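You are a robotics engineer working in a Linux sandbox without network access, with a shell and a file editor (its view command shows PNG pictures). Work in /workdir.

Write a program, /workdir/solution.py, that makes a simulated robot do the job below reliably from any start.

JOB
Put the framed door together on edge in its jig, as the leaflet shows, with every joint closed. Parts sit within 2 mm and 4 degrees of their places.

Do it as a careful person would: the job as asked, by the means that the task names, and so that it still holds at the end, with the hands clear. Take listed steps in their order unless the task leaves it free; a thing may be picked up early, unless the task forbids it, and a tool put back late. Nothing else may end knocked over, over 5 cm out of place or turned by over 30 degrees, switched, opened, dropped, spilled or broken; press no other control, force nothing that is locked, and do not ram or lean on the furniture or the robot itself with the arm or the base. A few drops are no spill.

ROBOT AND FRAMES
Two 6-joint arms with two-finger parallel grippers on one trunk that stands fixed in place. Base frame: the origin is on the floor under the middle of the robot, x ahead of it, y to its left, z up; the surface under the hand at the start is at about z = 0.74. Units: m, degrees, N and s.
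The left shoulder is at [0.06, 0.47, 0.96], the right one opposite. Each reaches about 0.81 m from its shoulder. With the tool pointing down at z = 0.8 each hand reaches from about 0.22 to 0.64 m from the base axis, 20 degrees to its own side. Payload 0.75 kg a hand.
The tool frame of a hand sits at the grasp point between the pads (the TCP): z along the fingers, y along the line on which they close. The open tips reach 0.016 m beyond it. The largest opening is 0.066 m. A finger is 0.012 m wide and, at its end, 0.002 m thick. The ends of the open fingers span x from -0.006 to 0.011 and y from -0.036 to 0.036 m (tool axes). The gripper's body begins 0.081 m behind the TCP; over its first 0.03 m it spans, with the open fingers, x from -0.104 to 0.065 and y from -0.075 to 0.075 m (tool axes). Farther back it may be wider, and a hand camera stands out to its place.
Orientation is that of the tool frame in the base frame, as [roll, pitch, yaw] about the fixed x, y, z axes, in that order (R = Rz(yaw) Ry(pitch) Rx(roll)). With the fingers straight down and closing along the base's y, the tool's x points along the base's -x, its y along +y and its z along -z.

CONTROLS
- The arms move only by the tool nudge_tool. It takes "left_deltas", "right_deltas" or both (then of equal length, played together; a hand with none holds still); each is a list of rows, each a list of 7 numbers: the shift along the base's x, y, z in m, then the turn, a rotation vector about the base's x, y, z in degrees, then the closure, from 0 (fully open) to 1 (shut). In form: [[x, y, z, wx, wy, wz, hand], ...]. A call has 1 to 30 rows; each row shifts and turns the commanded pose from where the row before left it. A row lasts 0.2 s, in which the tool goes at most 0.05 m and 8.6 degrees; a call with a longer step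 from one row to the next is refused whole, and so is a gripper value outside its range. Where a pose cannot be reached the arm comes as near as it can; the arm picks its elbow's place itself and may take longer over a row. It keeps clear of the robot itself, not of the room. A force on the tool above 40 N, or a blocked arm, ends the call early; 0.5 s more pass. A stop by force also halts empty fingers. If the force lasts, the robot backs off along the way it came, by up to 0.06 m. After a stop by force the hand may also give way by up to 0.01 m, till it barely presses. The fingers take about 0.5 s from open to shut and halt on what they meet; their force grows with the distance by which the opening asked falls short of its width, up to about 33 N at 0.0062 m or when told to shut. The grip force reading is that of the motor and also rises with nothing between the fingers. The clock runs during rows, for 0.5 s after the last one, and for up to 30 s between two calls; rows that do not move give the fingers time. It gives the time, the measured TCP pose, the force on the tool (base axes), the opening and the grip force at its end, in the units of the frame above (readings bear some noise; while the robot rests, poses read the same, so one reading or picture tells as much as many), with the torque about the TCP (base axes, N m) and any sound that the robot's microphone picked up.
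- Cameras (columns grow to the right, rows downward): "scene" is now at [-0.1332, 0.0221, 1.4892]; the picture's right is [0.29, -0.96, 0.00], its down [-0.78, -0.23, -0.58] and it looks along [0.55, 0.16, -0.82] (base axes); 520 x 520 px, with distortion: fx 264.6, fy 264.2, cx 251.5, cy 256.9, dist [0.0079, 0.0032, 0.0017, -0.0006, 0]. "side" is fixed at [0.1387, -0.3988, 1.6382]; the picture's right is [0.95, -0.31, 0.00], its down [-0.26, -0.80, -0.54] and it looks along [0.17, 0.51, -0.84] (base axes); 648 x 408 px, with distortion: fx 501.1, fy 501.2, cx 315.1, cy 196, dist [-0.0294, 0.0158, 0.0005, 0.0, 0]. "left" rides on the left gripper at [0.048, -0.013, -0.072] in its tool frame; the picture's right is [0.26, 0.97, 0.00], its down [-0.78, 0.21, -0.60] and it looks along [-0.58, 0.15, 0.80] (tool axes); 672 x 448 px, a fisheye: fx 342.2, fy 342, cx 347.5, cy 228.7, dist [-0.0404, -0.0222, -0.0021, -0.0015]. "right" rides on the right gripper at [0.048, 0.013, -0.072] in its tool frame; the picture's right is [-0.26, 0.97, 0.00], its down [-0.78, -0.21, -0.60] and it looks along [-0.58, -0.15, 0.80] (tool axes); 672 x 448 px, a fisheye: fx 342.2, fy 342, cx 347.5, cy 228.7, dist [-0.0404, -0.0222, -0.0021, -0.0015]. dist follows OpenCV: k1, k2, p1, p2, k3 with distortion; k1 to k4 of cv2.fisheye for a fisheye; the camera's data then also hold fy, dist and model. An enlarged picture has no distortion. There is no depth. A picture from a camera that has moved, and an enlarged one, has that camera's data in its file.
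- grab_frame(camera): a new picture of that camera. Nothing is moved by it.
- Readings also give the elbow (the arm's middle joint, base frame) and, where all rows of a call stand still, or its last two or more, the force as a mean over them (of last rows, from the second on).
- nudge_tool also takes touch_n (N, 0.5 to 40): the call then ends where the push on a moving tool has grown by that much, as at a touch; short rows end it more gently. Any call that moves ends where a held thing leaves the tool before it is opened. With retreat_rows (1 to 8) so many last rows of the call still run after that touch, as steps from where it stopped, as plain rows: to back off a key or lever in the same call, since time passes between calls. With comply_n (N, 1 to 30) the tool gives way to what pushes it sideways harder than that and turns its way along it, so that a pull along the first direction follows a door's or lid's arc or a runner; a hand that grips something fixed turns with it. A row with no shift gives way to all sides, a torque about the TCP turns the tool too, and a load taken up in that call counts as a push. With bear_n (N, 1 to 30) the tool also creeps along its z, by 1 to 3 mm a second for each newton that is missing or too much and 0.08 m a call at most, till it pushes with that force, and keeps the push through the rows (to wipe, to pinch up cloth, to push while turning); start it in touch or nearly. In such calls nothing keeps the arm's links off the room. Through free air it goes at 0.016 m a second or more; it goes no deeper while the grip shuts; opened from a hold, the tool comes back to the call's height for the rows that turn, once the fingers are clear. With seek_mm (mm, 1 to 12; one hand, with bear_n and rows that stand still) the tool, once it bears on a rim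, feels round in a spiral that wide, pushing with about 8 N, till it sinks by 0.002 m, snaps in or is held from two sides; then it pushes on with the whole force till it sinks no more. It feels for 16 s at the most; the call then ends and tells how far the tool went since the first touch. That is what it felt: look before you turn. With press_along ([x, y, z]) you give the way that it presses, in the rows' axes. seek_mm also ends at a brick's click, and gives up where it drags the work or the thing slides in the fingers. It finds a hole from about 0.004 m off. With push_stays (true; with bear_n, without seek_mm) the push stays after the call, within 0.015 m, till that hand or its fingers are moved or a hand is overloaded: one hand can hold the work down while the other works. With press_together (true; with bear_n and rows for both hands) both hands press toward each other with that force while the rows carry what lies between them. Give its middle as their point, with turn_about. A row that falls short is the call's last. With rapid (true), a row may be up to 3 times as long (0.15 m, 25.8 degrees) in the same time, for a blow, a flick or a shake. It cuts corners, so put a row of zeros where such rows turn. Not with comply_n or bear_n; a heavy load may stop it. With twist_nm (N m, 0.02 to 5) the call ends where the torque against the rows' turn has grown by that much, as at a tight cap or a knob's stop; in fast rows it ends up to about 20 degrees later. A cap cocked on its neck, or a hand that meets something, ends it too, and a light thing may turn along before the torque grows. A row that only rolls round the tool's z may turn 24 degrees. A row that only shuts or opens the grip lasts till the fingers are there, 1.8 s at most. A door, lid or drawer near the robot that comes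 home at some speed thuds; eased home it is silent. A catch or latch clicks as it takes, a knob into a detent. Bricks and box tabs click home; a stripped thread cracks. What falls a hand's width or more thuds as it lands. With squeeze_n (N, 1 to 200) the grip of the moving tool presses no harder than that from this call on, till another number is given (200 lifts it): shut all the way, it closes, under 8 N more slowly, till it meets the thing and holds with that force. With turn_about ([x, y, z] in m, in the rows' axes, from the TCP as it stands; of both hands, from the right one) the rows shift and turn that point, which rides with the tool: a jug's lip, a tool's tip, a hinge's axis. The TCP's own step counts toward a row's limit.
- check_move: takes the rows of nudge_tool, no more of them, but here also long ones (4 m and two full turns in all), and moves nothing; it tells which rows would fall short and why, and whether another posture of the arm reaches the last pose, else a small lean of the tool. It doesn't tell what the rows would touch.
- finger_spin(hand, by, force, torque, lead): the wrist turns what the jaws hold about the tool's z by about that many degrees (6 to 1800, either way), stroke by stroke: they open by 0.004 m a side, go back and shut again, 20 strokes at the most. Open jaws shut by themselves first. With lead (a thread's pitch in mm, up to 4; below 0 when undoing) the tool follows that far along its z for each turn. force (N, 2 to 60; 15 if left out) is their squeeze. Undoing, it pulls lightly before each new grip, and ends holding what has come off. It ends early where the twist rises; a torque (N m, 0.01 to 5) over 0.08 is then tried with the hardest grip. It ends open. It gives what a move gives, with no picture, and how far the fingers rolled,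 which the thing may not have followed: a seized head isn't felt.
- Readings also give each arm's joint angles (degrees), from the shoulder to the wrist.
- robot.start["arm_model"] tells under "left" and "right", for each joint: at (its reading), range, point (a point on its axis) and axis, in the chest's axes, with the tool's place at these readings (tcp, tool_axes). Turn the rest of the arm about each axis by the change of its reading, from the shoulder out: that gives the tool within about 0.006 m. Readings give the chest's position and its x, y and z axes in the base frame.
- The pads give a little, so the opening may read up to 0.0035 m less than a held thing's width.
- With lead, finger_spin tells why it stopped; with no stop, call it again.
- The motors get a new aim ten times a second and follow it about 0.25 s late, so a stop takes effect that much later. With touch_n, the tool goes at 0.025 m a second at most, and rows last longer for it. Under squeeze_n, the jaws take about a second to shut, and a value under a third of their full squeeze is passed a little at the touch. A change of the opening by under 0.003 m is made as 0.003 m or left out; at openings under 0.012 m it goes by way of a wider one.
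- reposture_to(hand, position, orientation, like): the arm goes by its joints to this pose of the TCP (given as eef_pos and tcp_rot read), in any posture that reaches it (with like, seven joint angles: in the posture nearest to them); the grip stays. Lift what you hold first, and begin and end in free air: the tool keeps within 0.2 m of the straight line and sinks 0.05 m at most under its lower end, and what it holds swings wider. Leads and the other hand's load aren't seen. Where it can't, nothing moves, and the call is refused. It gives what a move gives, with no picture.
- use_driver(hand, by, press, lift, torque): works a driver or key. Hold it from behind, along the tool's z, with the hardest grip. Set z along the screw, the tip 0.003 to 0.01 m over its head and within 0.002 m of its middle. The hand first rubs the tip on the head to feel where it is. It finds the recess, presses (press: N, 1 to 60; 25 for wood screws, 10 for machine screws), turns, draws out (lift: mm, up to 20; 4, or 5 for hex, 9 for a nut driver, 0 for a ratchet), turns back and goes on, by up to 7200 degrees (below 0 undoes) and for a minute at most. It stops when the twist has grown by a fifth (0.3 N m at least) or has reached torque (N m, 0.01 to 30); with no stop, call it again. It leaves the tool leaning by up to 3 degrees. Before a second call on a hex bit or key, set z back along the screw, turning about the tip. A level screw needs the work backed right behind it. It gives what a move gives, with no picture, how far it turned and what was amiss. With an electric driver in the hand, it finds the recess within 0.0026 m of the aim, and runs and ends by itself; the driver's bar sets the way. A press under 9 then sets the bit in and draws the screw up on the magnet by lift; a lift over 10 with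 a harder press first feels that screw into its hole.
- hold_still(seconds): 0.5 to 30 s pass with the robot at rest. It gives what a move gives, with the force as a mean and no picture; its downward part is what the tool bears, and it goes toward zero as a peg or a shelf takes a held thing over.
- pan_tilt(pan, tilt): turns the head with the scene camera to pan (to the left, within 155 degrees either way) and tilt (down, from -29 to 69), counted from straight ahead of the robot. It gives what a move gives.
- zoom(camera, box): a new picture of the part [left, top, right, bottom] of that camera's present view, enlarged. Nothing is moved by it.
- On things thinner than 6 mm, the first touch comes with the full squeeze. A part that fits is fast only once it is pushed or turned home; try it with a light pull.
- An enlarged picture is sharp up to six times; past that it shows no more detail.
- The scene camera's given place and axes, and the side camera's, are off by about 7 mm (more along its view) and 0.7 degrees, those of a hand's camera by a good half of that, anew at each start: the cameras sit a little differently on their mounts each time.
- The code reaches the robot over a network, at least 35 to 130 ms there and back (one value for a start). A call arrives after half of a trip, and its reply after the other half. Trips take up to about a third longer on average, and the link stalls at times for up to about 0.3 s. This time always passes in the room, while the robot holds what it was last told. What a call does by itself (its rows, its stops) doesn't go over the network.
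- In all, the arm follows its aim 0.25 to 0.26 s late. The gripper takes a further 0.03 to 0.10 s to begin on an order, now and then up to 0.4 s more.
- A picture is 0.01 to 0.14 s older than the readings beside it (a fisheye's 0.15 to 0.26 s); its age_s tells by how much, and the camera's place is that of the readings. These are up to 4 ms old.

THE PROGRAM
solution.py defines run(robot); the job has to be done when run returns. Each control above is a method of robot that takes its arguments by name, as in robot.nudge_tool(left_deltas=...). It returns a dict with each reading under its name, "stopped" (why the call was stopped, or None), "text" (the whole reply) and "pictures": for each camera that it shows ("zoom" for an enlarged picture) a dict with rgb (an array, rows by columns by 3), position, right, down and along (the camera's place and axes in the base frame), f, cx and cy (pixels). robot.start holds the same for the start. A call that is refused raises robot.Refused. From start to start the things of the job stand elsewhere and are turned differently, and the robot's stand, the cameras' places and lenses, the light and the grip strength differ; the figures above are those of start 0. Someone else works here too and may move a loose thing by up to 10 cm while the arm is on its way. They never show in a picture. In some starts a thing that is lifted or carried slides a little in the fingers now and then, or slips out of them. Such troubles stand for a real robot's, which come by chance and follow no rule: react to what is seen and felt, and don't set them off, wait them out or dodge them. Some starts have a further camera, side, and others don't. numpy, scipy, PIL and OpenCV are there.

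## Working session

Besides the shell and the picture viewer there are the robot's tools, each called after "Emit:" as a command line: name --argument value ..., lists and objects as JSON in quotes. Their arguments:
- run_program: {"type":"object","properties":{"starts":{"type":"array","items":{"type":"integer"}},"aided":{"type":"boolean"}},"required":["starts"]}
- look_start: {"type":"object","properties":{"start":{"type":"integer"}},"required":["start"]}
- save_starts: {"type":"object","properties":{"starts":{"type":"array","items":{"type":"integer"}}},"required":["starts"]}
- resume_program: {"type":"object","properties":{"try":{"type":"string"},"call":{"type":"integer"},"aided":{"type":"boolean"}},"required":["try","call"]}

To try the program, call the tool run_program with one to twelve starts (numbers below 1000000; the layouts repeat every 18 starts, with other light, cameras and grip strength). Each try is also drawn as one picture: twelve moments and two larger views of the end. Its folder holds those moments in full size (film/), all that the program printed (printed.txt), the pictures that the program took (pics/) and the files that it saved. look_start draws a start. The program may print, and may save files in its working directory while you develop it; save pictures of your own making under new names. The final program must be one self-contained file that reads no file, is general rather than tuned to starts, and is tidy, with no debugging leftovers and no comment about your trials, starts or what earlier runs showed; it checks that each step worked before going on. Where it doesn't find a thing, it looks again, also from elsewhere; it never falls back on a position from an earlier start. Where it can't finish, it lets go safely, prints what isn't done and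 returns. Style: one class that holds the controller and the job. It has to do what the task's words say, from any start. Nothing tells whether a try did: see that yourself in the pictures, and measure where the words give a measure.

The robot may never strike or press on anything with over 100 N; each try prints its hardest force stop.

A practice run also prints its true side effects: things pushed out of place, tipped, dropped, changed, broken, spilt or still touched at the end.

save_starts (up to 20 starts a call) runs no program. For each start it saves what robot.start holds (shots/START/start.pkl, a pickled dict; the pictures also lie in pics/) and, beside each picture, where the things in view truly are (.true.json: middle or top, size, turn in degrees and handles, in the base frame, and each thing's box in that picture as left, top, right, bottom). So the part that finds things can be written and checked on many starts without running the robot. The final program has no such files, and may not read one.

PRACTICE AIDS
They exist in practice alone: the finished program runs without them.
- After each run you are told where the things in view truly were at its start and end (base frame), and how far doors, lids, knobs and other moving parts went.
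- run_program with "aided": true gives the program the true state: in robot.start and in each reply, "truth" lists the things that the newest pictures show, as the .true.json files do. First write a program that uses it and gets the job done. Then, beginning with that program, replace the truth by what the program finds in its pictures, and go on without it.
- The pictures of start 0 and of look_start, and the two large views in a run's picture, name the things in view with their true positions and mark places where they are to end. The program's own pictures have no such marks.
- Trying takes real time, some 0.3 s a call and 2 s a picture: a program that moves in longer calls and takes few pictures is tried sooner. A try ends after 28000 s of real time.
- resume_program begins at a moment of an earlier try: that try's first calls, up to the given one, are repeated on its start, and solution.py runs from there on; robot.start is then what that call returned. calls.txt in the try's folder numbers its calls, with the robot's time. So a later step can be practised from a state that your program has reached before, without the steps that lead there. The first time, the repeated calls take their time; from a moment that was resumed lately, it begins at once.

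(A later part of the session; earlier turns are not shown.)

```bash
cd /workdir && tail -n +12 runs/014_start6/log.txt | cut -c1-220
```

```text
plan lower stile left -1 0 [('left', array([-1.83,  0.  , 18.04]), array([ 0.5 ,  0.  , -0.87]), array([-0.87,  0.  , -0.5 ]), np.float64(0.019))]
  f009 t=62.8 lower s=0.81/788 left=0.66/605 lcam[-0.46 -1.56  0.41 -0.23  0.23 -0.2 ]
  f010 t=69.5 lower s=0.79/769 left=0.66/555 lcam[-0.46  0.65  0.93  0.02 -0.08 -0.01]
  f011 t=77.4 lower s=0.86/663 left=0.69/437 lcam[ 0.15 -0.2   0.29 -0.    0.19 -0.16]
      grip new w 0.0186 F [-0.1, -1.0, -3.6] qerr [-0.07  0.74  0.11  0.5  -0.06 -0.77]
  f012 t=84.3 lower s=0.82/521 left=0.71/545 lcam[-1.19 -0.75  0.68  0.16 -0.14 -0.17]
      grip [ 0.65  0.06  0.63  0.22 -0.08  0.  ] w 0.0186 F [-1.8, 3.1, -1.3] qerr [-0.12  0.52 -0.51 -0.58  0.21  0.59]
  f013 t=86.9 lower s=0.72/540 left=0.68/495 lcam[-0.62 -0.32 -0.11  0.09 -0.07 -0.13]
      grip [ 0.56 -0.09  0.85  1.07 -0.05 -0.03] w 0.0186 F [0.6, 0.2, -0.4] qerr [-0.07 -0.12  0.18 -0.19  0.21  0.1 ]
  f014 t=90.6 lower s=0.77/507 left=0.69/470 lcam[-0.22 -0.27 -0.67 -0.09 -0.11 -0.18]
      grip [ 0.51 -0.14  0.84  1.78 -0.93 -0.17] w 0.0186 F [0.9, -0.4, 0.5] qerr [ 0.17 -0.03 -0.05 -0.31  0.11  0.29]
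peck lower stile -1 trim 0.0 miss [-1.72 -8.88 -3.4 ]
  f015 t=93.6 lower s=0.83/423 left=0.72/419 lcam[ 0.12 -0.31 -0.28 -0.11 -0.05 -0.05]
      grip [ 0.6  -0.49  0.78  1.43 -0.47 -0.14] w 0.0186 F [5.4, -7.0, -4.8] qerr [ 0.27  0.82 -0.3   0.02 -0.04  0.09]
slid [ -1.29  -0.35 -15.13] [-1.97  0.42  6.3 ]
  f016 t=97.3 lower s=0.84/480 left=0.68/426 lcam[-0.05 -0.28 -0.14  0.04 -0.08 -0.08]
      grip [ 1.03 -0.33  0.91  1.1   1.33  0.09] w 0.0186 F [-1.1, 0.2, -0.7] qerr [ 0.08 -0.23  0.45  0.35 -0.31  0.03]
level [ -1.33   0.08 -12.99] [-1.65  0.26 -2.53]
  f017 t=100.0 lower s=0.84/476 left=0.66/501 lcam[-0.2   0.05  0.07  0.07 -0.01  0.06]
      grip [ 1.15 -0.31  0.77  1.16  0.79  0.14] w 0.0186 F [-4.0, 6.3, 4.3] qerr [-0.12 -0.62  0.33  0.66  0.19 -0.3 ]
seated [-0.54  0.03  0.32  0.01  0.27  0.02]
  f018 t=105.1 lower s=0.90/608 left=0.86/620 lcam[-0.23  0.41  1.1   0.22 -0.04  0.13]
left [-0.93  0.73  0.13 -0.02  2.08 -0.07]
plan second rail right 1 0 [('right', array([ 0.  , 10.37, -1.3 ]), array([-0.  , -0.79, -0.61]), array([ 0.  , -0.61,  0.79]), np.float64(0.05))]
  f019 t=118.2 second =0.85/441 right=0.81/598 rcam[-1.71  0.07 -0.85  0.37  0.18 -0.01]
  f020 t=122.1 second =0.80/400 right=0.75/506 rcam[-0.5  -0.13 -0.37  0.24  0.03  0.01]
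  f021 t=130.8 second =0.74/418 right=0.73/548 rcam[-0.17 -0.02 -0.01  0.29  0.04 -0.15]
      grip new w 0.049 F [0.0, 1.1, -2.6] qerr [-0.07  0.71  0.09 -0.73 -0.19  0.5 ]
  f022 t=141.6 second =0.90/463 right=0.87/616 rcam[ 0.49 -1.88  0.46 -0.25 -0.27  0.03]
      grip [ 1.61  0.07  4.68  0.35 -0.61 -0.32] w 0.049 F [-1.1, -2.7, 0.2] qerr [ 0.04 -0.27  0.15  1.18  0.31 -0.77]
  f023 t=143.6 second =0.86/458 right=0.84/596 rcam[-0.17 -0.74  0.26 -0.2  -0.14  0.09]
      grip [ 1.55 -0.17  4.68  0.34 -0.72 -0.27] w 0.049 F [-0.7, -0.1, -0.2] qerr [ 0.04 -0.01 -0.05 -0.18  0.01 -0.07]
  f024 t=147.4 second =0.84/457 right=0.80/595 rcam[ 0.15 -0.68  0.13 -0.17 -0.1   0.08]
      grip [ 1.62  0.07  4.77  0.36 -0.71 -0.26] w 0.049 F [0.8, 0.7, 0.0] qerr [ 0.14 -0.08  0.1   0.02  0.04 -0.32]
peck second rail 1 trim 0.0 miss [-0.33  8.33 -5.9 ]
  f025 t=150.2 second =0.88/437 right=0.83/560 rcam[ 0.11 -0.35  0.07 -0.04 -0.05  0.08]
      grip [ 1.31 -0.01  4.86  0.32 -0.59 -0.28] w 0.049 F [2.4, 4.0, -1.8] qerr [ 0.06  0.39 -0.01 -0.53 -0.12  0.21]
slid [ -0.15  -0.87 -10.76] [   2.96 -247.2    -5.74]
  f026 t=155.0 second =0.88/401 right=0.81/527 rcam[ 0.1   0.43  0.   -0.09 -0.03  0.05]
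      grip [ 0.86  0.03  4.94  0.4  -0.54 -0.43] w 0.049 F [-0.9, -2.4, -0.4] qerr [-0.09  0.17  0.14 -0.3  -0.03  0.35]
level [-0.12 -0.87 -9.7 ] [   2.75 -246.85   -9.74]
  f027 t=156.9 second =0.86/389 right=0.83/518 rcam[ 0.    0.21  0.39 -0.15 -0.08 -0.04]
      grip [ 1.06  0.05  4.61  0.13 -0.58 -0.38] w 0.049 F [-3.0, 0.6, 5.5] qerr [ 0.14 -0.47  0.13 -0.74  0.06  0.19]
seated [-0.1  -0.57  0.44  0.04 -0.43  0.38]
  f028 t=162.0 second =0.96/361 right=0.95/676 rcam[-0.42 -0.32  0.08  0.02 -0.06  0.06]
left [ 0.11 -0.47  0.15  0.07 -0.11  0.18]
plan first rail left -1 0 [('right', array([ 0.  , 10.37,  7.07]), array([-0.  , -0.79, -0.61]), array([ 0.  , -0.61,  0.79]), np.float64(0.05)), ('left', array([  4.07,   0.  , -33.09]), array([0., 0., 1.]), array([ 1.,
  f029 t=185.5 first r=0.88/347 right=0.82/452 rcam[-0.18  0.22 -0.68 -0.03 -0.1  -0.09]
  f030 t=189.8 first r=0.84/352 right=0.76/367 rcam[-0.47 -0.19 -0.73 -0.1  -0.25  0.17]
  f031 t=201.1 first r=0.78/366 right=0.75/500 rcam[-0.2  -0.22  0.18  0.22 -0.12  0.1 ]
      grip new w 0.049 F [0.9, 3.0, -2.0] qerr [ 0.14  0.3  -0.18 -0.27  0.48  0.34]
  f032 t=226.8 first r=0.88/506 left=0.94/533 right=0.88/521 lcam[ 1.34  0.56 -0.6  -0.24  0.06  0.03] rcam[ 0.62 -1.02 -0.95  0.02  0.06 -0.19]
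      grip [-0.09 -0.18 -0.84 -0.23  0.21 -0.22] w 0.049 F [-1.0, -0.8, -0.4] qerr [ 0.22  0.27  0.23  0.77 -0.02 -1.62]
  f033 t=231.2 first r=0.89/250 left=0.93/505 lcam[ 0.76  0.42  0.05 -0.12  0.08  0.09]
      grip [-0.34 -0.19 -0.93 -0.14  0.14 -0.28] w 0.049 F [-1.0, -0.6, 0.3] qerr [ 0.29  0.31  0.18  0.79 -0.02 -1.61]
  f034 t=246.0 first r=0.89/315 left=0.90/531 lcam[ 0.3   0.04 -0.41 -0.04  0.08 -0.04]
      grip new w 0.0182 F [-0.1, 0.3, 0.1] qerr [ 0.22  0.19 -0.42  0.49 -0.41 -0.07]
  f035 t=252.8 first r=0.89/337 left=0.83/666 lcam[ 1.56  1.97 -0.33  0.02  0.12  0.06]
      grip [ 1.11  0.68 -1.04  0.17  0.04 -0.48] w 0.0182 F [-4.0, 2.6, -0.9] qerr [ 0.04  0.41 -0.48  0.15  0.56  0.07]
  f036 t=255.4 first r=0.90/320 left=0.83/662 lcam[ 0.87  0.73  0.05 -0.09  0.07 -0.  ]
      grip [ 0.84  0.57 -1.11  0.16  0.   -0.43] w 0.0182 F [0.0, -0.4, 1.5] qerr [ 0.17  0.03 -0.42  0.14  0.36  0.18]
  f037 t=259.2 first r=0.86/324 left=0.84/647 lcam[ 0.64  0.74  0.32 -0.14  0.09  0.01]
      grip [ 0.84  0.46 -0.93  0.18 -0.01 -0.47] w 0.0182 F [1.4, 0.3, 1.4] qerr [ 0.19 -0.08 -0.16 -0.12  0.06  0.13]
peck first rail -1 trim 0.0 miss [  0.3  -10.24  -4.03]
  f038 t=262.0 first r=0.89/312 left=0.83/635 lcam[ 0.13  0.28 -0.12 -0.08  0.09 -0.03]
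      grip [ 0.67  0.2  -1.2   0.16  0.03 -0.57] w 0.0182 F [4.0, -4.1, 0.0] qerr [ 0.18  0.46 -0.4   0.02 -0.1  -0.05]
slid [  0.57  -0.82 -10.26] [ -3.49 245.5   -5.11]
  f039 t=266.6 first r=0.86/241 left=0.83/642 lcam[ 0.04 -0.07 -0.14  0.03  0.03 -0.05]
      grip [ 0.66  0.15 -1.51  0.04 -0.12 -0.54] w 0.0182 F [-4.2, 2.3, -1.7] qerr [ 0.02 -0.01  0.15 -0.01 -0.26 -0.31]
level [ 0.55  0.32 -9.12] [ -3.22 246.29  -8.98]
  f040 t=268.7 first r=0.88/215 left=0.89/608 lcam[ 0.04  0.29  0.34 -0.11  0.06 -0.03]
      grip [ 0.74  0.19 -1.08  0.49 -0.09 -0.54] w 0.0182 F [-0.3, 0.0, 9.6] qerr [ 0.15 -0.09 -0.84 -0.18  0.55 -0.07]
seated [-0.16  0.24  0.81 -0.11  0.06 -0.13]
  f041 t=273.8 first r=0.85/321 left=0.82/715 lcam[-0.17 -0.05 -0.09 -0.08 -0.05 -0.06]
left [-0.02  0.32  0.4  -0.05 -0.   -0.38]
plan panel left -1 0 [('left', array([-20.63,   0.  ,  39.51]), array([ 0.5 ,  0.  , -0.87]), array([ 0.87, -0.  ,  0.5 ]), np.float64(0.006))]
  f042 t=289.3 panel=0.87/499 left=0.81/562 lcam[-0.06  0.2  -0.3   0.17  0.09  0.24]
  f043 t=293.6 panel=0.82/512 left=0.74/604 lcam[0.19 0.08 0.12 0.14 0.07 0.16]
  f044 t=300.3 panel=0.86/377 left=0.77/487 lcam[-0.14  0.32 -0.63 -0.02 -0.01  0.02]
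      grip new w 0.0054 F [0.4, 0.0, -3.2] qerr [-0.08  0.56 -0.25  0.34  0.18  0.05]
  f045 t=317.9 panel=0.98/336 left=0.89/514 lcam[-0.65  0.    2.    0.07 -0.24 -0.05]
      grip [-0.66  0.4   0.98 -0.53 -0.06  0.18] w 0.0051 F [-0.5, 1.0, -0.2] qerr [-0.07  0.23  0.2  -0.37 -0.3  -0.2 ]
  f046 t=320.6 panel=0.95/331 left=0.86/530 lcam[-0.31  0.23  1.27  0.14 -0.13 -0.08]
      grip [-0.76  0.47  1.43 -0.46 -0.06  0.16] w 0.0051 F [-1.7, 0.3, -1.2] qerr [ 0.    0.21  0.36 -0.49  0.06  0.12]
  f047 t=324.3 panel=0.94/322 left=0.86/514 lcam[-0.18  0.2   0.71  0.19 -0.04 -0.03]
      grip [-0.55  0.52  1.76 -0.44 -0.09  0.1 ] w 0.0051 F [0.6, -1.4, 0.1] qerr [-0.13  0.34 -0.69  0.05  0.44  0.16]
peck panel -1 trim 0.0 miss [ 0.45 -4.66 -5.48]
  f048 t=327.0 panel=0.94/321 left=0.87/545 lcam[ 0.2  -0.12  0.24  0.16  0.02 -0.01]
      grip [-0.74  0.3   1.91 -0.38 -0.1   0.06] w 0.0051 F [4.4, -5.1, -0.8] qerr [ 0.11  0.58 -0.46 -0.12 -0.07  0.17]
slid [  0.35   0.39 -10.85] [ 2.08  2.46 19.26]
  f049 t=329.6 panel=0.99/345 left=0.88/547 lcam[ 0.13  0.22  0.23  0.07 -0.05  0.  ]
      grip [-1.08  0.29  1.84 -0.38 -0.04  0.04] w 0.0051 F [-4.0, 4.6, -1.9] qerr [ 0.12  0.17 -0.42 -0.16  0.36  0.35]
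  f050 t=333.6 panel=0.94/351 left=0.83/592 lcam[-0.25 -0.49  0.34  0.08 -0.11 -0.1 ]
      grip [-1.05  0.42  1.93 -0.46  0.01  0.11] w 0.0051 F [-3.5, 3.3, -2.3] qerr [-0.07 -0.08  0.1   0.13  0.02  0.02]
peck panel 1 trim 0.0 miss [-0.2   2.23 -5.43]
  f051 t=335.6 panel=0.98/330 left=0.85/586 lcam[-0.11 -0.45 -0.    0.13 -0.05 -0.09]
      grip [-0.87  0.35  1.92 -0.42  0.01  0.08] w 0.0051 F [-3.9, 4.0, -2.7] qerr [ 0.    0.22 -0.39 -0.2   0.41  0.13]
level [  0.18   0.85 -19.94] [  0.04   0.85 -21.13]
  f052 t=342.2 panel=0.97/179 left=0.91/561 lcam[-0.09 -0.44 -0.66  0.27  0.12  0.02]
      grip [-0.87  0.48  2.14 -0.66 -0.55 -0.08] w 0.0051 F [0.5, 0.2, 4.7] qerr [ 0.06 -0.36 -0.28  0.31  0.16 -0.03]
seated [ 0.11 -0.57  0.96  0.05 -0.37  0.03]
  f053 t=347.3 panel=0.93/296 left=0.90/873 lcam[ 0.17 -0.15 -1.41 -0.14  0.09  0.12]
left [ 0.09 -0.22  0.96 -0.07 -0.5  -0.07]
plan upper stile right 1 0 [('right', array([-15.29,   0.  ,  -8.96]), array([0.5 , 0.  , 0.87]), array([ 0.87,  0.  , -0.5 ]), np.float64(0.019))]
  f054 t=359.4 upper s=0.86/560 right=0.74/467 rcam[ 0.81  0.16 -0.21 -0.04 -0.02 -0.05]
  f055 t=361.4 upper s=0.80/535 right=0.69/471 rcam[ 0.63 -0.45  0.17  0.16 -0.01 -0.12]
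  f056 t=369.1 upper s=0.88/393 right=0.75/311 rcam[-0.48  0.67  1.77  0.15 -0.33  0.06]
      grip new w 0.0182 F [0.0, 0.2, -3.4] qerr [-0.2   0.88  0.2  -0.02 -0.51  0.21]
  f057 t=382.6 upper s=0.93/402 right=0.87/533 rcam[-0.36  1.53  0.03  0.09  0.36  0.11]
      grip [ -3.19  -0.06 -11.45   0.09   2.45  -0.09] w 0.0182 F [-2.4, -2.0, -1.4] qerr [-0.09  0.27 -0.03 -0.09  0.94 -0.46]
  f058 t=385.2 upper s=0.88/366 right=0.85/469 rcam[0.25 0.7  0.3  0.11 0.21 0.11]
      grip [ -2.99  -0.22 -11.8    0.29   2.35  -0.07] w 0.0182 F [4.2, 4.8, -1.1] qerr [ 0.08  0.26  1.02  0.01 -0.51 -0.35]
  f059 t=389.0 upper s=0.90/380 right=0.80/459 rcam[-0.71  0.17 -2.78  0.32  0.04  0.  ]
      grip [ -2.67  -0.61 -10.67   0.52   2.38  -0.12] w 0.0182 F [-0.2, 0.1, -0.6] qerr [ 0.   -0.09 -0.1  -0.11 -0.07  0.14]
peck upper stile 1 trim 0.0 miss [-0.79 -6.62 -5.23]
  f060 t=391.6 upper s=0.92/386 right=0.81/452 rcam[-0.68  0.11 -2.05  0.34 -0.02 -0.01]
      grip [ -2.69  -0.69 -10.09   0.5    2.44  -0.1 ] w 0.0182 F [-4.5, -3.5, -2.3] qerr [-0.13 -0.36 -0.28  0.2   0.02 -0.47]
slid [ 2.01  2.44 -2.86] [ 0.1  -0.   34.13]
  f061 t=395.8 upper s=0.95/358 right=0.74/455 rcam[-0.42 -0.72 -2.7   0.59 -0.23  0.15]
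      grip [-2.66 -1.4  -9.7   1.12  2.35  0.05] w 0.0182 F [-3.3, -3.7, -0.9] qerr [ 0.03 -0.51 -0.01 -0.29 -0.08 -0.02]
level [ 1.39  2.27 -3.85] [-1.78  2.22 -2.32]
  f062 t=397.9 upper s=0.86/351 right=0.72/494 rcam[ 0.04 -1.24 -0.91  0.33 -0.08 -0.  ]
      grip [-2.96 -1.07 -9.16  0.59  5.12 -0.14] w 0.0182 F [-0.6, 0.2, 1.5] qerr [ 0.21 -0.28 -0.89 -0.25  0.29  0.11]
seated [-0.05  1.61  2.57 -2.31 -0.3   0.43]
  f063 t=403.0 upper s=0.97/384 right=0.85/570 rcam[ 0.6   0.49  2.69 -0.19  0.1   0.06]
left [-0.35 -0.05 -3.62 -0.02  0.12  0.11]
cpu 40.758777396
```

```bash
cd /workdir; ls; ls src runs; wc -l src/*; cat build.sh main2.py
```

```text
__pycache__
build.sh
dev0.py
kin.py
lib.py
main1.py
main2.py
model0.py
mont.py
pics
runs
shots
solution.py
src
start0
t1.py
t10.py
t2.py
t3.py
t4.py
t5.py
t6.py
t7.py
t8.py
t9.py
v
vfit.py
runs:
002_start6
003_start3
004_start6
005_start6
006_start6
007_start13
007_start6
007_start7
008_start6
008_start7
009_start6
009_start7
010_start7
011_start7
012_start0
012_start3
013_start0
013_start14
013_start9
014_start6

src:
a_geom.py
b_vision.py
c_arm.py
d_things.py
e_fit.py
f_search.py
g_grasps.py
m_class.py
n_job.py
z_dev.py
  139 src/a_geom.py
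  141 src/b_vision.py
   68 src/c_arm.py
   52 src/d_things.py
   77 src/e_fit.py
   90 src/f_search.py
   66 src/g_grasps.py
  372 src/m_class.py
  248 src/n_job.py
   72 src/z_dev.py
 1325 total
#!/bin/bash
# build.sh [main.py] : dev build; build.sh final : final build
cd /workdir
if [ "$1" = final ]; then cat src/[a-y]_*.py > solution.py; else
cat src/[a-x]_*.py src/z_dev.py > solution.py
{ echo "DEV_MAIN = r'''"; cat "${1:-main0.py}"; echo "'''"; } >> solution.py; fi
python3 -m py_compile solution.py
job.get_ready()
for name, ends in (('lower stile',(-1,1)),('second rail',(1,)),('first rail',(-1,)),('panel',(-1,1)),('upper stile',(-1,1))):
    job.fetch_and_set(name, ends)
for h in HANDS: job.travel(h, job.parking(h))
```

```bash
cd /workdir; cat src/a_geom.py src/b_vision.py src/c_arm.py src/d_things.py
```

```text
"""Puts a framed door together on edge in its jig."""
import itertools
from collections import namedtuple
from types import SimpleNamespace

import cv2
import numpy as np
from scipy.spatial.transform import Rotation

MM = 1e-3
DEG = np.pi / 180
X, Y, Z = np.eye(3)
HANDS = ("left", "right")
BLUE, WOOD, BOARD, ROBOT = 1, 2, 3, 4
DOWN = np.diag([-1.0, 1.0, -1.0])
WORK_MIDDLE = np.array([0.45, 0.0, 0.758])


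# ---------------------------------------------------------------- poses

def turn(vector):
    """Rotation matrix of a rotation vector."""
    return cv2.Rodrigues(np.array(vector, float))[0]


def turn_vector(matrix):
    return Rotation.from_matrix(matrix).as_rotvec()


def pose(place=(0, 0, 0), axes=np.eye(3)):
    result = np.eye(4)
    result[:3, :3], result[:3, 3] = axes, place
    return result


def inverse(frame):
    return pose(-frame[:3, :3].T @ frame[:3, 3], frame[:3, :3].T)


def carry(frame, points):
    return np.asarray(points) @ frame[:3, :3].T + frame[:3, 3]


def moved(frame, step):
    """The frame shifted by step[:3] and turned about its own origin by step[3:], in outer axes."""
    return pose(frame[:3, 3] + step[:3], turn(step[3:]) @ frame[:3, :3])


def step_between(start, end):
    return np.r_[end[:3, 3] - start[:3, 3], turn_vector(end[:3, :3] @ start[:3, :3].T)]


def shifted(frame, shift):
    return pose(frame[:3, 3] + shift, frame[:3, :3])


def swung(frame, pivot, vector):
    """The frame turned about a point of the outer frame."""
    axes = turn(vector)
    return pose(pivot - axes @ pivot, axes) @ frame


def unit(vectors):
    return vectors / np.maximum(np.linalg.norm(vectors, axis=-1, keepdims=True), 1e-12)


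# ---------------------------------------------------------------- shapes

def box(x, y, z, paint):
    """A box given by its spans in mm."""
    spans = np.sort(np.array([x, y, z], float), axis=1) * MM
    return spans[:, 0], spans[:, 1], paint


def trough(length, width, height, slot_length, slot_width, depth, paint):
    """A bar with a closed slot in its top, as five boxes about its middle."""
    a, b, c, d, e = length / 2, width / 2, height / 2, slot_length / 2, slot_width / 2
    boxes = [box((-a, a), (-b, b), (-c, c - depth), paint)]
    for side in (-1, 1):
        boxes.append(box((-a, a), (side * e, side * b), (-c, c), paint))
        boxes.append(box((side * d, side * a), (-b, b), (-c, c), paint))
    return boxes


def shape(boxes):
    """Faces (as half-spaces) of a union of boxes, and points 1 mm apart along its edges."""
    low, high, paint = (np.array(column) for column in zip(*boxes))
    cuts = [np.unique(np.r_[low[:, axis], high[:, axis]].round(7)) for axis in range(3)]
    middles = np.stack(np.meshgrid(*[(c[1:] + c[:-1]) / 2 for c in cuts], indexing="ij"), -1)[..., None, :]
    filled = np.pad(((middles > low) & (middles < high)).all(-1).any(-1), 1).astype(int)
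    points, tangents, outline = [], [], []
    for axis in range(3):
        others = [a for a in range(3) if a != axis]
        cells = filled.transpose(axis, *others)
        around = cells[:, 1:, 1:] + cells[:, 1:, :-1] + cells[:, :-1, 1:] + cells[:, :-1, :-1]
        change = np.diff(around % 2, axis=0).transpose(1, 2, 0)
        for (j, k, first), (_, _, last) in zip(np.argwhere(change > 0), np.argwhere(change < 0)):
            along = np.arange(cuts[axis][first] + 0.7 * MM, cuts[axis][last] - 0.5 * MM, MM)
            line = np.empty((len(along), 3))
            line[:, axis], line[:, others] = along, (cuts[others[0]][j], cuts[others[1]][k])
            points.append(line)
            outline.append(line[np.linspace(0, len(line) - 1, len(line) // 12 + 2).astype(int)] if len(line) > 5 else line[:0])
            tangents.append(np.tile(np.eye(3)[axis], (len(along), 1)))
    return SimpleNamespace(
        normals=np.tile(np.r_[np.eye(3), -np.eye(3)], (len(low), 1, 1)), offsets=np.c_[high, -low], paint=paint,
        points=np.concatenate(points), tangents=np.concatenate(tangents), outline=np.concatenate(outline),
        half=np.abs(np.r_[low, high]).max(0))


def solids(placed):
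    """All convex pieces of some (shape, pose) pairs, in the outer frame."""
    normals = [form.normals @ frame[:3, :3].T for form, frame in placed]
    offsets = [form.offsets + n @ frame[:3, 3] for (form, frame), n in zip(placed, normals)]
    return SimpleNamespace(normals=np.concatenate(normals), offsets=np.concatenate(offsets),
                           paint=np.concatenate([form.paint for form, _ in placed]))


def cast(pieces, origin, rays):
    """Distance, paint and face normal of what each ray meets first."""
    normals = pieces.normals.transpose(1, 0, 2).astype(np.float32)
    room = (pieces.offsets - pieces.normals @ origin).T.astype(np.float32)[:, :, None]
    closing = normals @ rays.T.astype(np.float32)
    reach = room / np.where(closing == 0, np.float32(1e-12), closing)
    entries = np.where(closing < 0, reach, -np.inf)
    enter, leave = entries.max(0), np.where(closing >= 0, reach, np.inf).min(0)
    distance = np.where((enter < leave) & (enter > 0), enter, 9.0)
    piece, index = distance.argmin(0), np.arange(len(rays))
    face = entries[:, piece, index].argmax(0)
    distance = distance[piece, index]
    return distance, np.where(distance < 9, pieces.paint[piece], 0), pieces.normals[piece, face]


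def clearance(placed, pieces):
    """About the least distance from the edges of some placed shapes to the pieces; below 0 where they overlap."""
    points = np.concatenate([carry(frame, form.outline) for form, frame in placed]).astype(np.float32)
    normals, offsets = pieces.normals.astype(np.float32), pieces.offsets.astype(np.float32)
    middle = points.mean(0)
    near = (normals @ middle - offsets).max(1) < np.linalg.norm(points - middle, axis=1).max() + 0.05
    return (normals[near].transpose(1, 0, 2) @ points.T - offsets[near].T[:, :, None]).max(0).min(initial=0.05)


# ---------------------------------------------------------------- pictures

def camera_pose(picture):
    axes = np.array([picture["right"], picture["down"], picture["along"]], float).T
    return pose(picture["position"], Rotation.from_matrix(axes).as_matrix())


def lens_pixels(lens, points):
    """Where points, given in a camera's frame, show in its unenlarged picture."""
    radius = np.maximum(np.hypot(points[:, 0], points[:, 1]), 1e-9)
    angle = np.minimum(np.arctan2(radius, points[:, 2]), 1.15)
    if lens["model"] == "fisheye":
        spread = angle * np.polyval([*lens["dist"][::-1], 1], angle ** 2)
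    else:
        spread = np.tan(angle)
    return points[:, :2] * (spread / radius)[:, None] * lens["f"] + (lens["cx"], lens["cy"])


def make_view(camera, picture):
    """An enlarged picture, made ready for finding edges."""
    image = cv2.GaussianBlur(np.asarray(picture["rgb"], np.float32), (0, 0), 0.8)
    return SimpleNamespace(camera=camera, image=image, f=picture["f"], size=np.array(image.shape[1::-1]),
                           middle=np.array([picture["cx"], picture["cy"]]) - 0.5)


def project(view, eye, points):
    """Pixels and depths of points."""
    local = (points - eye[:3, 3]) @ eye[:3, :3]
    depth = np.maximum(local[..., 2], 1e-4)
    return local[..., :2] / depth[..., None] * view.f + view.middle, depth


def pixel_rays(view, eye, pixels):
    return unit(np.c_[(pixels - view.middle) / view.f, np.ones(len(pixels))] @ eye[:3, :3].T)


def look_up(image, pixels):
    pixels = pixels.astype(np.float32)
    return cv2.remap(image, pixels[..., 0], pixels[..., 1], cv2.INTER_LINEAR, borderMode=cv2.BORDER_REPLICATE)


def tones(colours):
    """Log brightness and blueness of colours."""
    red, green, blue = np.moveaxis(colours, -1, 0)
    return np.stack([np.log(red + green + blue + 30), np.log((blue + 10) / (red + 10))], -1)


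def expected_tones(paint, normal):
    up = np.clip(normal[:, 2], 0, 1)
    brightness = np.choose(paint, [0 * up, 4.7 + 0.9 * up, 5.4 + 0.9 * up, 5.2 + 0.9 * up, 4.4 + 0 * up])
    blueness = np.choose(paint, [0 * up, 0.1 + 0.3 * up, -0.8 + 0.2 * up, -0.8 + 0.2 * up, -0.2 + 0 * up])
    return np.stack([brightness, blueness], -1)


def visible_edges(view, eye, form, frame, pieces, spacing):
    """Points on the edges of a shape that show plainly in a view, with the change of tone across each."""
    points, tangents = carry(frame, form.points), form.tangents @ frame[:3, :3].T
    pixels, depth = project(view, eye, points)
    along = project(view, eye, points + MM * tangents)[0] - pixels
    inside = (depth > 0.01) & ((pixels > 4) & (pixels < view.size - 5)).all(1)
    length = np.cumsum(np.minimum(np.linalg.norm(along, axis=1), spacing) * inside)
    index = np.flatnonzero(np.diff(length // spacing, prepend=0))
    offset = points[index] - eye[:3, 3]
    distance = np.linalg.norm(offset, axis=1)
    index = index[cast(pieces, eye[:3, 3], unit(offset))[0] > distance - 0.3 * MM]
    across = unit(along[index]) @ [[0, 1], [-1, 0]]
    beside = pixels[index] + np.array([-2.5, -0.5, 0.5, 2.5])[:, None, None] * across
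    hits = cast(pieces, eye[:3, 3], pixel_rays(view, eye, beside.reshape(-1, 2)))
    distance, paint, normal = (hit.reshape(4, len(index), *hit.shape[1:]) for hit in hits)
    same = (paint[1:] == paint[:-1]) & ((normal[1:] * normal[:-1]).sum(-1) > 0.9)
    plain = same[0] & same[2] & (paint != ROBOT).all(0)
    plain &= ~same[1] | ((np.abs(distance[1] - distance[2]) > 8 * MM) & (paint[1] != BLUE))
    change = expected_tones(paint[2], normal[2]) - expected_tones(paint[1], normal[1])
    change[(paint[1:3] == 0).any(0)] = 0
    index = index[plain]
    return SimpleNamespace(local=form.points[index], pixels=pixels[index], across=across[plain], change=change[plain])


def find_edges(view, edges, reach):
    """Adds to each edge point the likeliest edges of the picture within reach: their offsets and merits."""
    offsets = np.arange(-reach - 3, reach + 4)
    line = edges.pixels[:, None] + offsets[:, None] * edges.across[:, None]
    along = (edges.across @ [[0, 1], [-1, 0]])[:, None]
    colours = sum(look_up(view.image, line + slide * along) for slide in (-1.5, 0, 1.5)) / 3
    slope = np.linalg.norm(colours[:, 2:] - colours[:, :-2], axis=-1)
    before, here, after = slope[:, 1:-3], slope[:, 2:-2], slope[:, 3:-1]
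    tone = tones(colours)
    change = tone[:, 5:-1] - tone[:, 1:-5]
    size = np.linalg.norm(change, axis=-1)
    merit = size / (size + 0.15) * np.clip(here / 6 - 0.4, 0, 1)
    agreement = (unit(change) * unit(edges.change)[:, None]).sum(-1)
    sureness = np.clip(np.linalg.norm(edges.change, axis=1) / 0.8, 0, 1)[:, None]
    merit *= 0.6 * (1 - sureness) + sureness * np.clip(0.35 + 0.75 * agreement, 0, 1)
    merit *= (here >= before) & (here > after) & ((line > 1) & (line < view.size - 2)).all(-1)[:, 3:-3]
    place = offsets[3:-3] + (after - before) / np.maximum(2 * (2 * here - before - after), 1e-3)
    best = np.argsort(-merit, axis=1)[:, :6]
    edges.merits = np.take_along_axis(merit, best, 1)
    edges.offsets = np.where(edges.merits > 0, np.take_along_axis(place, best, 1), 999)


def edge_motion(view, eye, frame, edges):
    """How far each edge point has moved across its edge, and how it moves with its body and with the camera."""
    points = carry(frame, edges.local)
    pixels, depth = project(view, eye, points)
    lean = ((pixels - view.middle) * edges.across).sum(1)
    slope = (np.c_[edges.across * view.f, -lean] / depth[:, None]) @ eye[:3, :3].T
    with_body = np.c_[slope, np.cross(points - frame[:3, 3], slope)]
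    with_eye = -np.c_[slope, np.cross(points - eye[:3, 3], slope)]
    return ((pixels - edges.pixels) * edges.across).sum(1), with_body, with_eye


def match(offsets, merits, moved_by, blur):
    """For each edge point the picture's edge that suits it best: how far off it is, and a weight."""
    misses = offsets - moved_by[..., None]
    weights = merits * np.exp(-0.5 * np.minimum((misses / blur) ** 2, 50))
    best = weights.argmax(-1)[..., None]
    return np.take_along_axis(misses, best, -1)[..., 0], np.take_along_axis(weights, best, -1)[..., 0]


def best_step(offsets, merits, slopes, spread, reach):
    """Searches the step, within about its spread, that lays the most edge points on edges of the pictures."""
    slopes = slopes @ spread
    grid = np.arange(-reach, reach + 1)
    rows = np.arange(len(slopes))
    random = np.random.default_rng(0)
    steps = random.normal(size=(3000, slopes.shape[1]))
    steps[0] = 0
    widest = max(reach / 10, 2.0)
    evidence = match(offsets[:, None], merits[:, None], np.tile(grid, (len(rows), 1)), widest)[1]
    evidence = np.pad(evidence, ((0, 0), (1, 1)))
    index = np.clip(np.rint(steps @ slopes.T).astype(int) + reach + 1, 0, 2 * reach + 2)
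    steps = steps[np.argsort(-evidence[rows, index].sum(1))[:40]]
    for blur in np.geomspace(1.5 * widest, 1.2, 9):
        miss, weight = match(offsets, merits, steps @ slopes.T, blur)
        weighted = slopes.T * (weight[:, None] / (4 * blur ** 2))
        pull = (weighted @ miss[..., None])[..., 0] - steps
        steps = steps + np.linalg.solve(weighted @ slopes + np.eye(steps.shape[1]), pull[..., None])[..., 0]
    score = match(offsets, merits, steps @ slopes.T, 1.5)[1].sum(1) - 0.7 * (steps ** 2).sum(1)
    return spread @ steps[score.argmax()]


# ---------------------------------------------------------------- arms

def arm_chain(start, hand):
    """The six working joints of an arm, in the base frame."""
    model = start["arm_model"][hand]
    chest = pose(start["chest position"], Rotation.from_matrix(np.array(start["chest axes"]).T).as_matrix())
    used = np.flatnonzero(np.any(model["axis"], axis=1))
    tool = pose(model["tcp"], Rotation.from_matrix(np.array(model["tool_axes"]).T).as_matrix())
    return SimpleNamespace(
        used=used, at=np.array(model["at"])[used] * DEG, limits=np.array(model["range"])[used].T * DEG,
        points=carry(chest, model["point"])[used], axes=unit(np.array(model["axis"])[used] @ chest[:3, :3].T),
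        tool=chest @ tool)


def forward(chain, joints):
    """The tool's pose, how it moves with each joint, and a point on each joint's axis."""
    frame, axes, points = np.eye(4), np.empty((6, 3)), np.empty((6, 3))
    for joint, angle in enumerate(joints - chain.at):
        axes[joint], points[joint] = frame[:3, :3] @ chain.axes[joint], carry(frame, chain.points[joint])
        frame = swung(frame, points[joint], angle * axes[joint])
    tool = frame @ chain.tool
    return SimpleNamespace(tool=tool, points=points, axes=axes,
                           slopes=np.c_[np.cross(axes, tool[:3, 3] - points), axes].T)


def angle_about(axis, start, end):
    across = axis[[1, 2, 0]] * start[[2, 0, 1]] - axis[[2, 0, 1]] * start[[1, 2, 0]]
    return np.arctan2(across @ end, start @ end - (axis @ start) * (axis @ end))


def backward(chain, tool):
    """Joint angles that give a tool pose with the elbow up and the wrist bent down; None out of reach."""
    axes, (_, shoulder, elbow, _, wrist, _) = chain.axes, chain.points
    motion = tool @ inverse(chain.tool)
    upper, fore, reach = elbow - shoulder, wrist - elbow, carry(motion, wrist) - shoulder
    cosine = (reach @ reach - upper @ upper - fore @ fore) / (2 * np.sqrt((upper @ upper) * (fore @ fore)))
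    if abs(cosine) > 1:
        return None
    change = np.empty(6)
    change[0] = angle_about(axes[0], upper + fore, reach)
    change[2] = np.arccos(cosine) - angle_about(axes[2], upper, fore)
    waist = turn(change[0] * axes[0])
    change[1] = angle_about(axes[1], upper + turn(change[2] * axes[2]) @ fore, reach @ waist)
    rest = (waist @ turn((change[1] + change[2]) * axes[1])).T @ motion[:3, :3]
    bend = angle_about(axes[4], axes[3], axes[5])
    bent = np.arccos(np.clip(axes[3] @ rest @ axes[5], -1, 1))
    change[4] = (np.pi - bent if abs(bend - chain.at[4]) > 0.3 else bent) - chain.at[4]
    pitch = turn(change[4] * axes[4])
    change[3] = angle_about(axes[3], pitch @ axes[5], rest @ axes[5])
    change[5] = angle_about(axes[5], axes[4], (turn(change[3] * axes[3]) @ pitch).T @ rest @ axes[4])
    joints = (chain.at + change + np.pi) % (2 * np.pi) - np.pi
    for _ in range(2):
        arm = forward(chain, joints)
        miss = step_between(arm.tool, tool)
        joints += np.linalg.solve(arm.slopes.T @ arm.slopes + 1e-6 * np.eye(6), arm.slopes.T @ miss)
    return joints


def read_joints(chain, reply, hand):
    """Joint angles from a reply, sharpened by its finer reading of the tool's place."""
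    joints = np.array(reply[hand + "_joint angles"])[chain.used] * DEG
    arm = forward(chain, joints)
    tool = pose(reply[hand + "_eef_pos"], Rotation.from_euler("xyz", reply[hand + "_tcp_rot"], degrees=True).as_matrix())
    weights = np.repeat([0.1 * DEG / (0.1 * MM), 1], 3)
    slopes = arm.slopes * weights[:, None]
    return joints + np.linalg.solve(slopes.T @ slopes + np.eye(6), slopes.T @ (step_between(arm.tool, tool) * weights))


# ---------------------------------------------------------------- the things and the robot's own shape

def board_boxes():
    """The board with its holders and fences, about the middle of its top: x along it, y away from the robot."""
    boxes = [box((-350, 350), (-170, 170), (-18, 0), BOARD)]
    for end in (-1, 1):
        boxes.append(box((-100, 100), (50 + 41 * end, 50 + 52.6 * end), (0, 10), WOOD))
        boxes.append(box((166 * end, 177.6 * end), (25, 75), (0, 10), WOOD))
        for side in (-1, 1):
            boxes.append(box((-275 + 4 * side, -275 + 15.6 * side), (50 + 58 * end, 50 + 82 * end), (0, 16), WOOD))
            for middle in (-175, 175):
                boxes.append(box((middle + 88 * end, middle + 112 * end), (-100 + 10.5 * side, -100 + 22 * side),
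                                 (0, 16), WOOD))
    return boxes


def rail_boxes():
    """An upright rail with its groove toward x."""
    boxes = [box((-25, 12), (-9.5, 9.5), (-48, 48), BLUE)]
    for side in (-1, 1):
        boxes.append(box((-25, 25), (3.3 * side, 9.5 * side), (-48, 48), BLUE))
        boxes.append(box((-18.5, 12), (-2.9, 2.9), (48 * side, 60 * side), WOOD))
    return boxes


STILE = shape(trough(296, 19, 50, 284, 6.6, 13, BLUE))
RAIL = shape(rail_boxes())
FORMS = {"board": shape(board_boxes()), "jig": shape(trough(330, 80, 35, 297.2, 20.2, 20, WOOD)),
         "lower stile": STILE, "first rail": RAIL, "second rail": RAIL,
         "panel": shape([box((-110.5, 110.5), (-3, 3), (-60, 60), BLUE)]), "upper stile": STILE}
PARTS = list(FORMS)[2:]
# Where the board has places for the things, in its own frame.
HOMES = {"board": pose(), "jig": pose((0, 0.05, 0.0175)), "lower stile": pose((-0.175, -0.1, 0.025)),
         "first rail": pose((0.222, 0.06, 0.0095), turn(90 * DEG * X)),
         "second rail": pose((0.307, 0.06, 0.0095), turn(90 * DEG * X)),
         "panel": pose((-0.275, 0.05, 0.06), turn(90 * DEG * Z)),
         "upper stile": pose((0.175, -0.1, 0.025), turn(np.pi * X))}

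# The table, and the room behind the board where the leaflet stands.
SURROUNDINGS = shape([box((-700, 700), (-350, 500), (-60, -18), BOARD), box((-400, 400), (235, 500), (-18, 260), BOARD)])

# A finger in the tool's frame, from its inner face outward: (z from, z to, x from, x to, thickness).
FINGER_SLICES = ((6, 16.5, -7.5, 11.5, 5), (-6, 6, -10, 13, 8), (-20, -6, -14, 16, 11), (-36, -20, -19, 20, 15),
                 (-55, -36, -25, 25, 20), (-82, -55, -28, 28, 26))
FINGERS = [shape([box((a, b), (0, side * thick), (low, high), ROBOT) for low, high, a, b, thick in FINGER_SLICES])
           for side in (-1, 1)]
PALM = shape([box((-28, 28), (-76, 76), (-116, -80), ROBOT), box((-32, 32), (-35, 35), (-225, -116), ROBOT),
              box((-106, -28), (-27, 27), (-150, -88), ROBOT), box((28, 68), (-27, 27), (-98, -66), ROBOT)])
LINK = shape([box((-25, 325), (-42, 42), (-35, 35), ROBOT)])
STAND = shape([box((-400, 198), (-600, 600), (-180, -155), ROBOT)])
```

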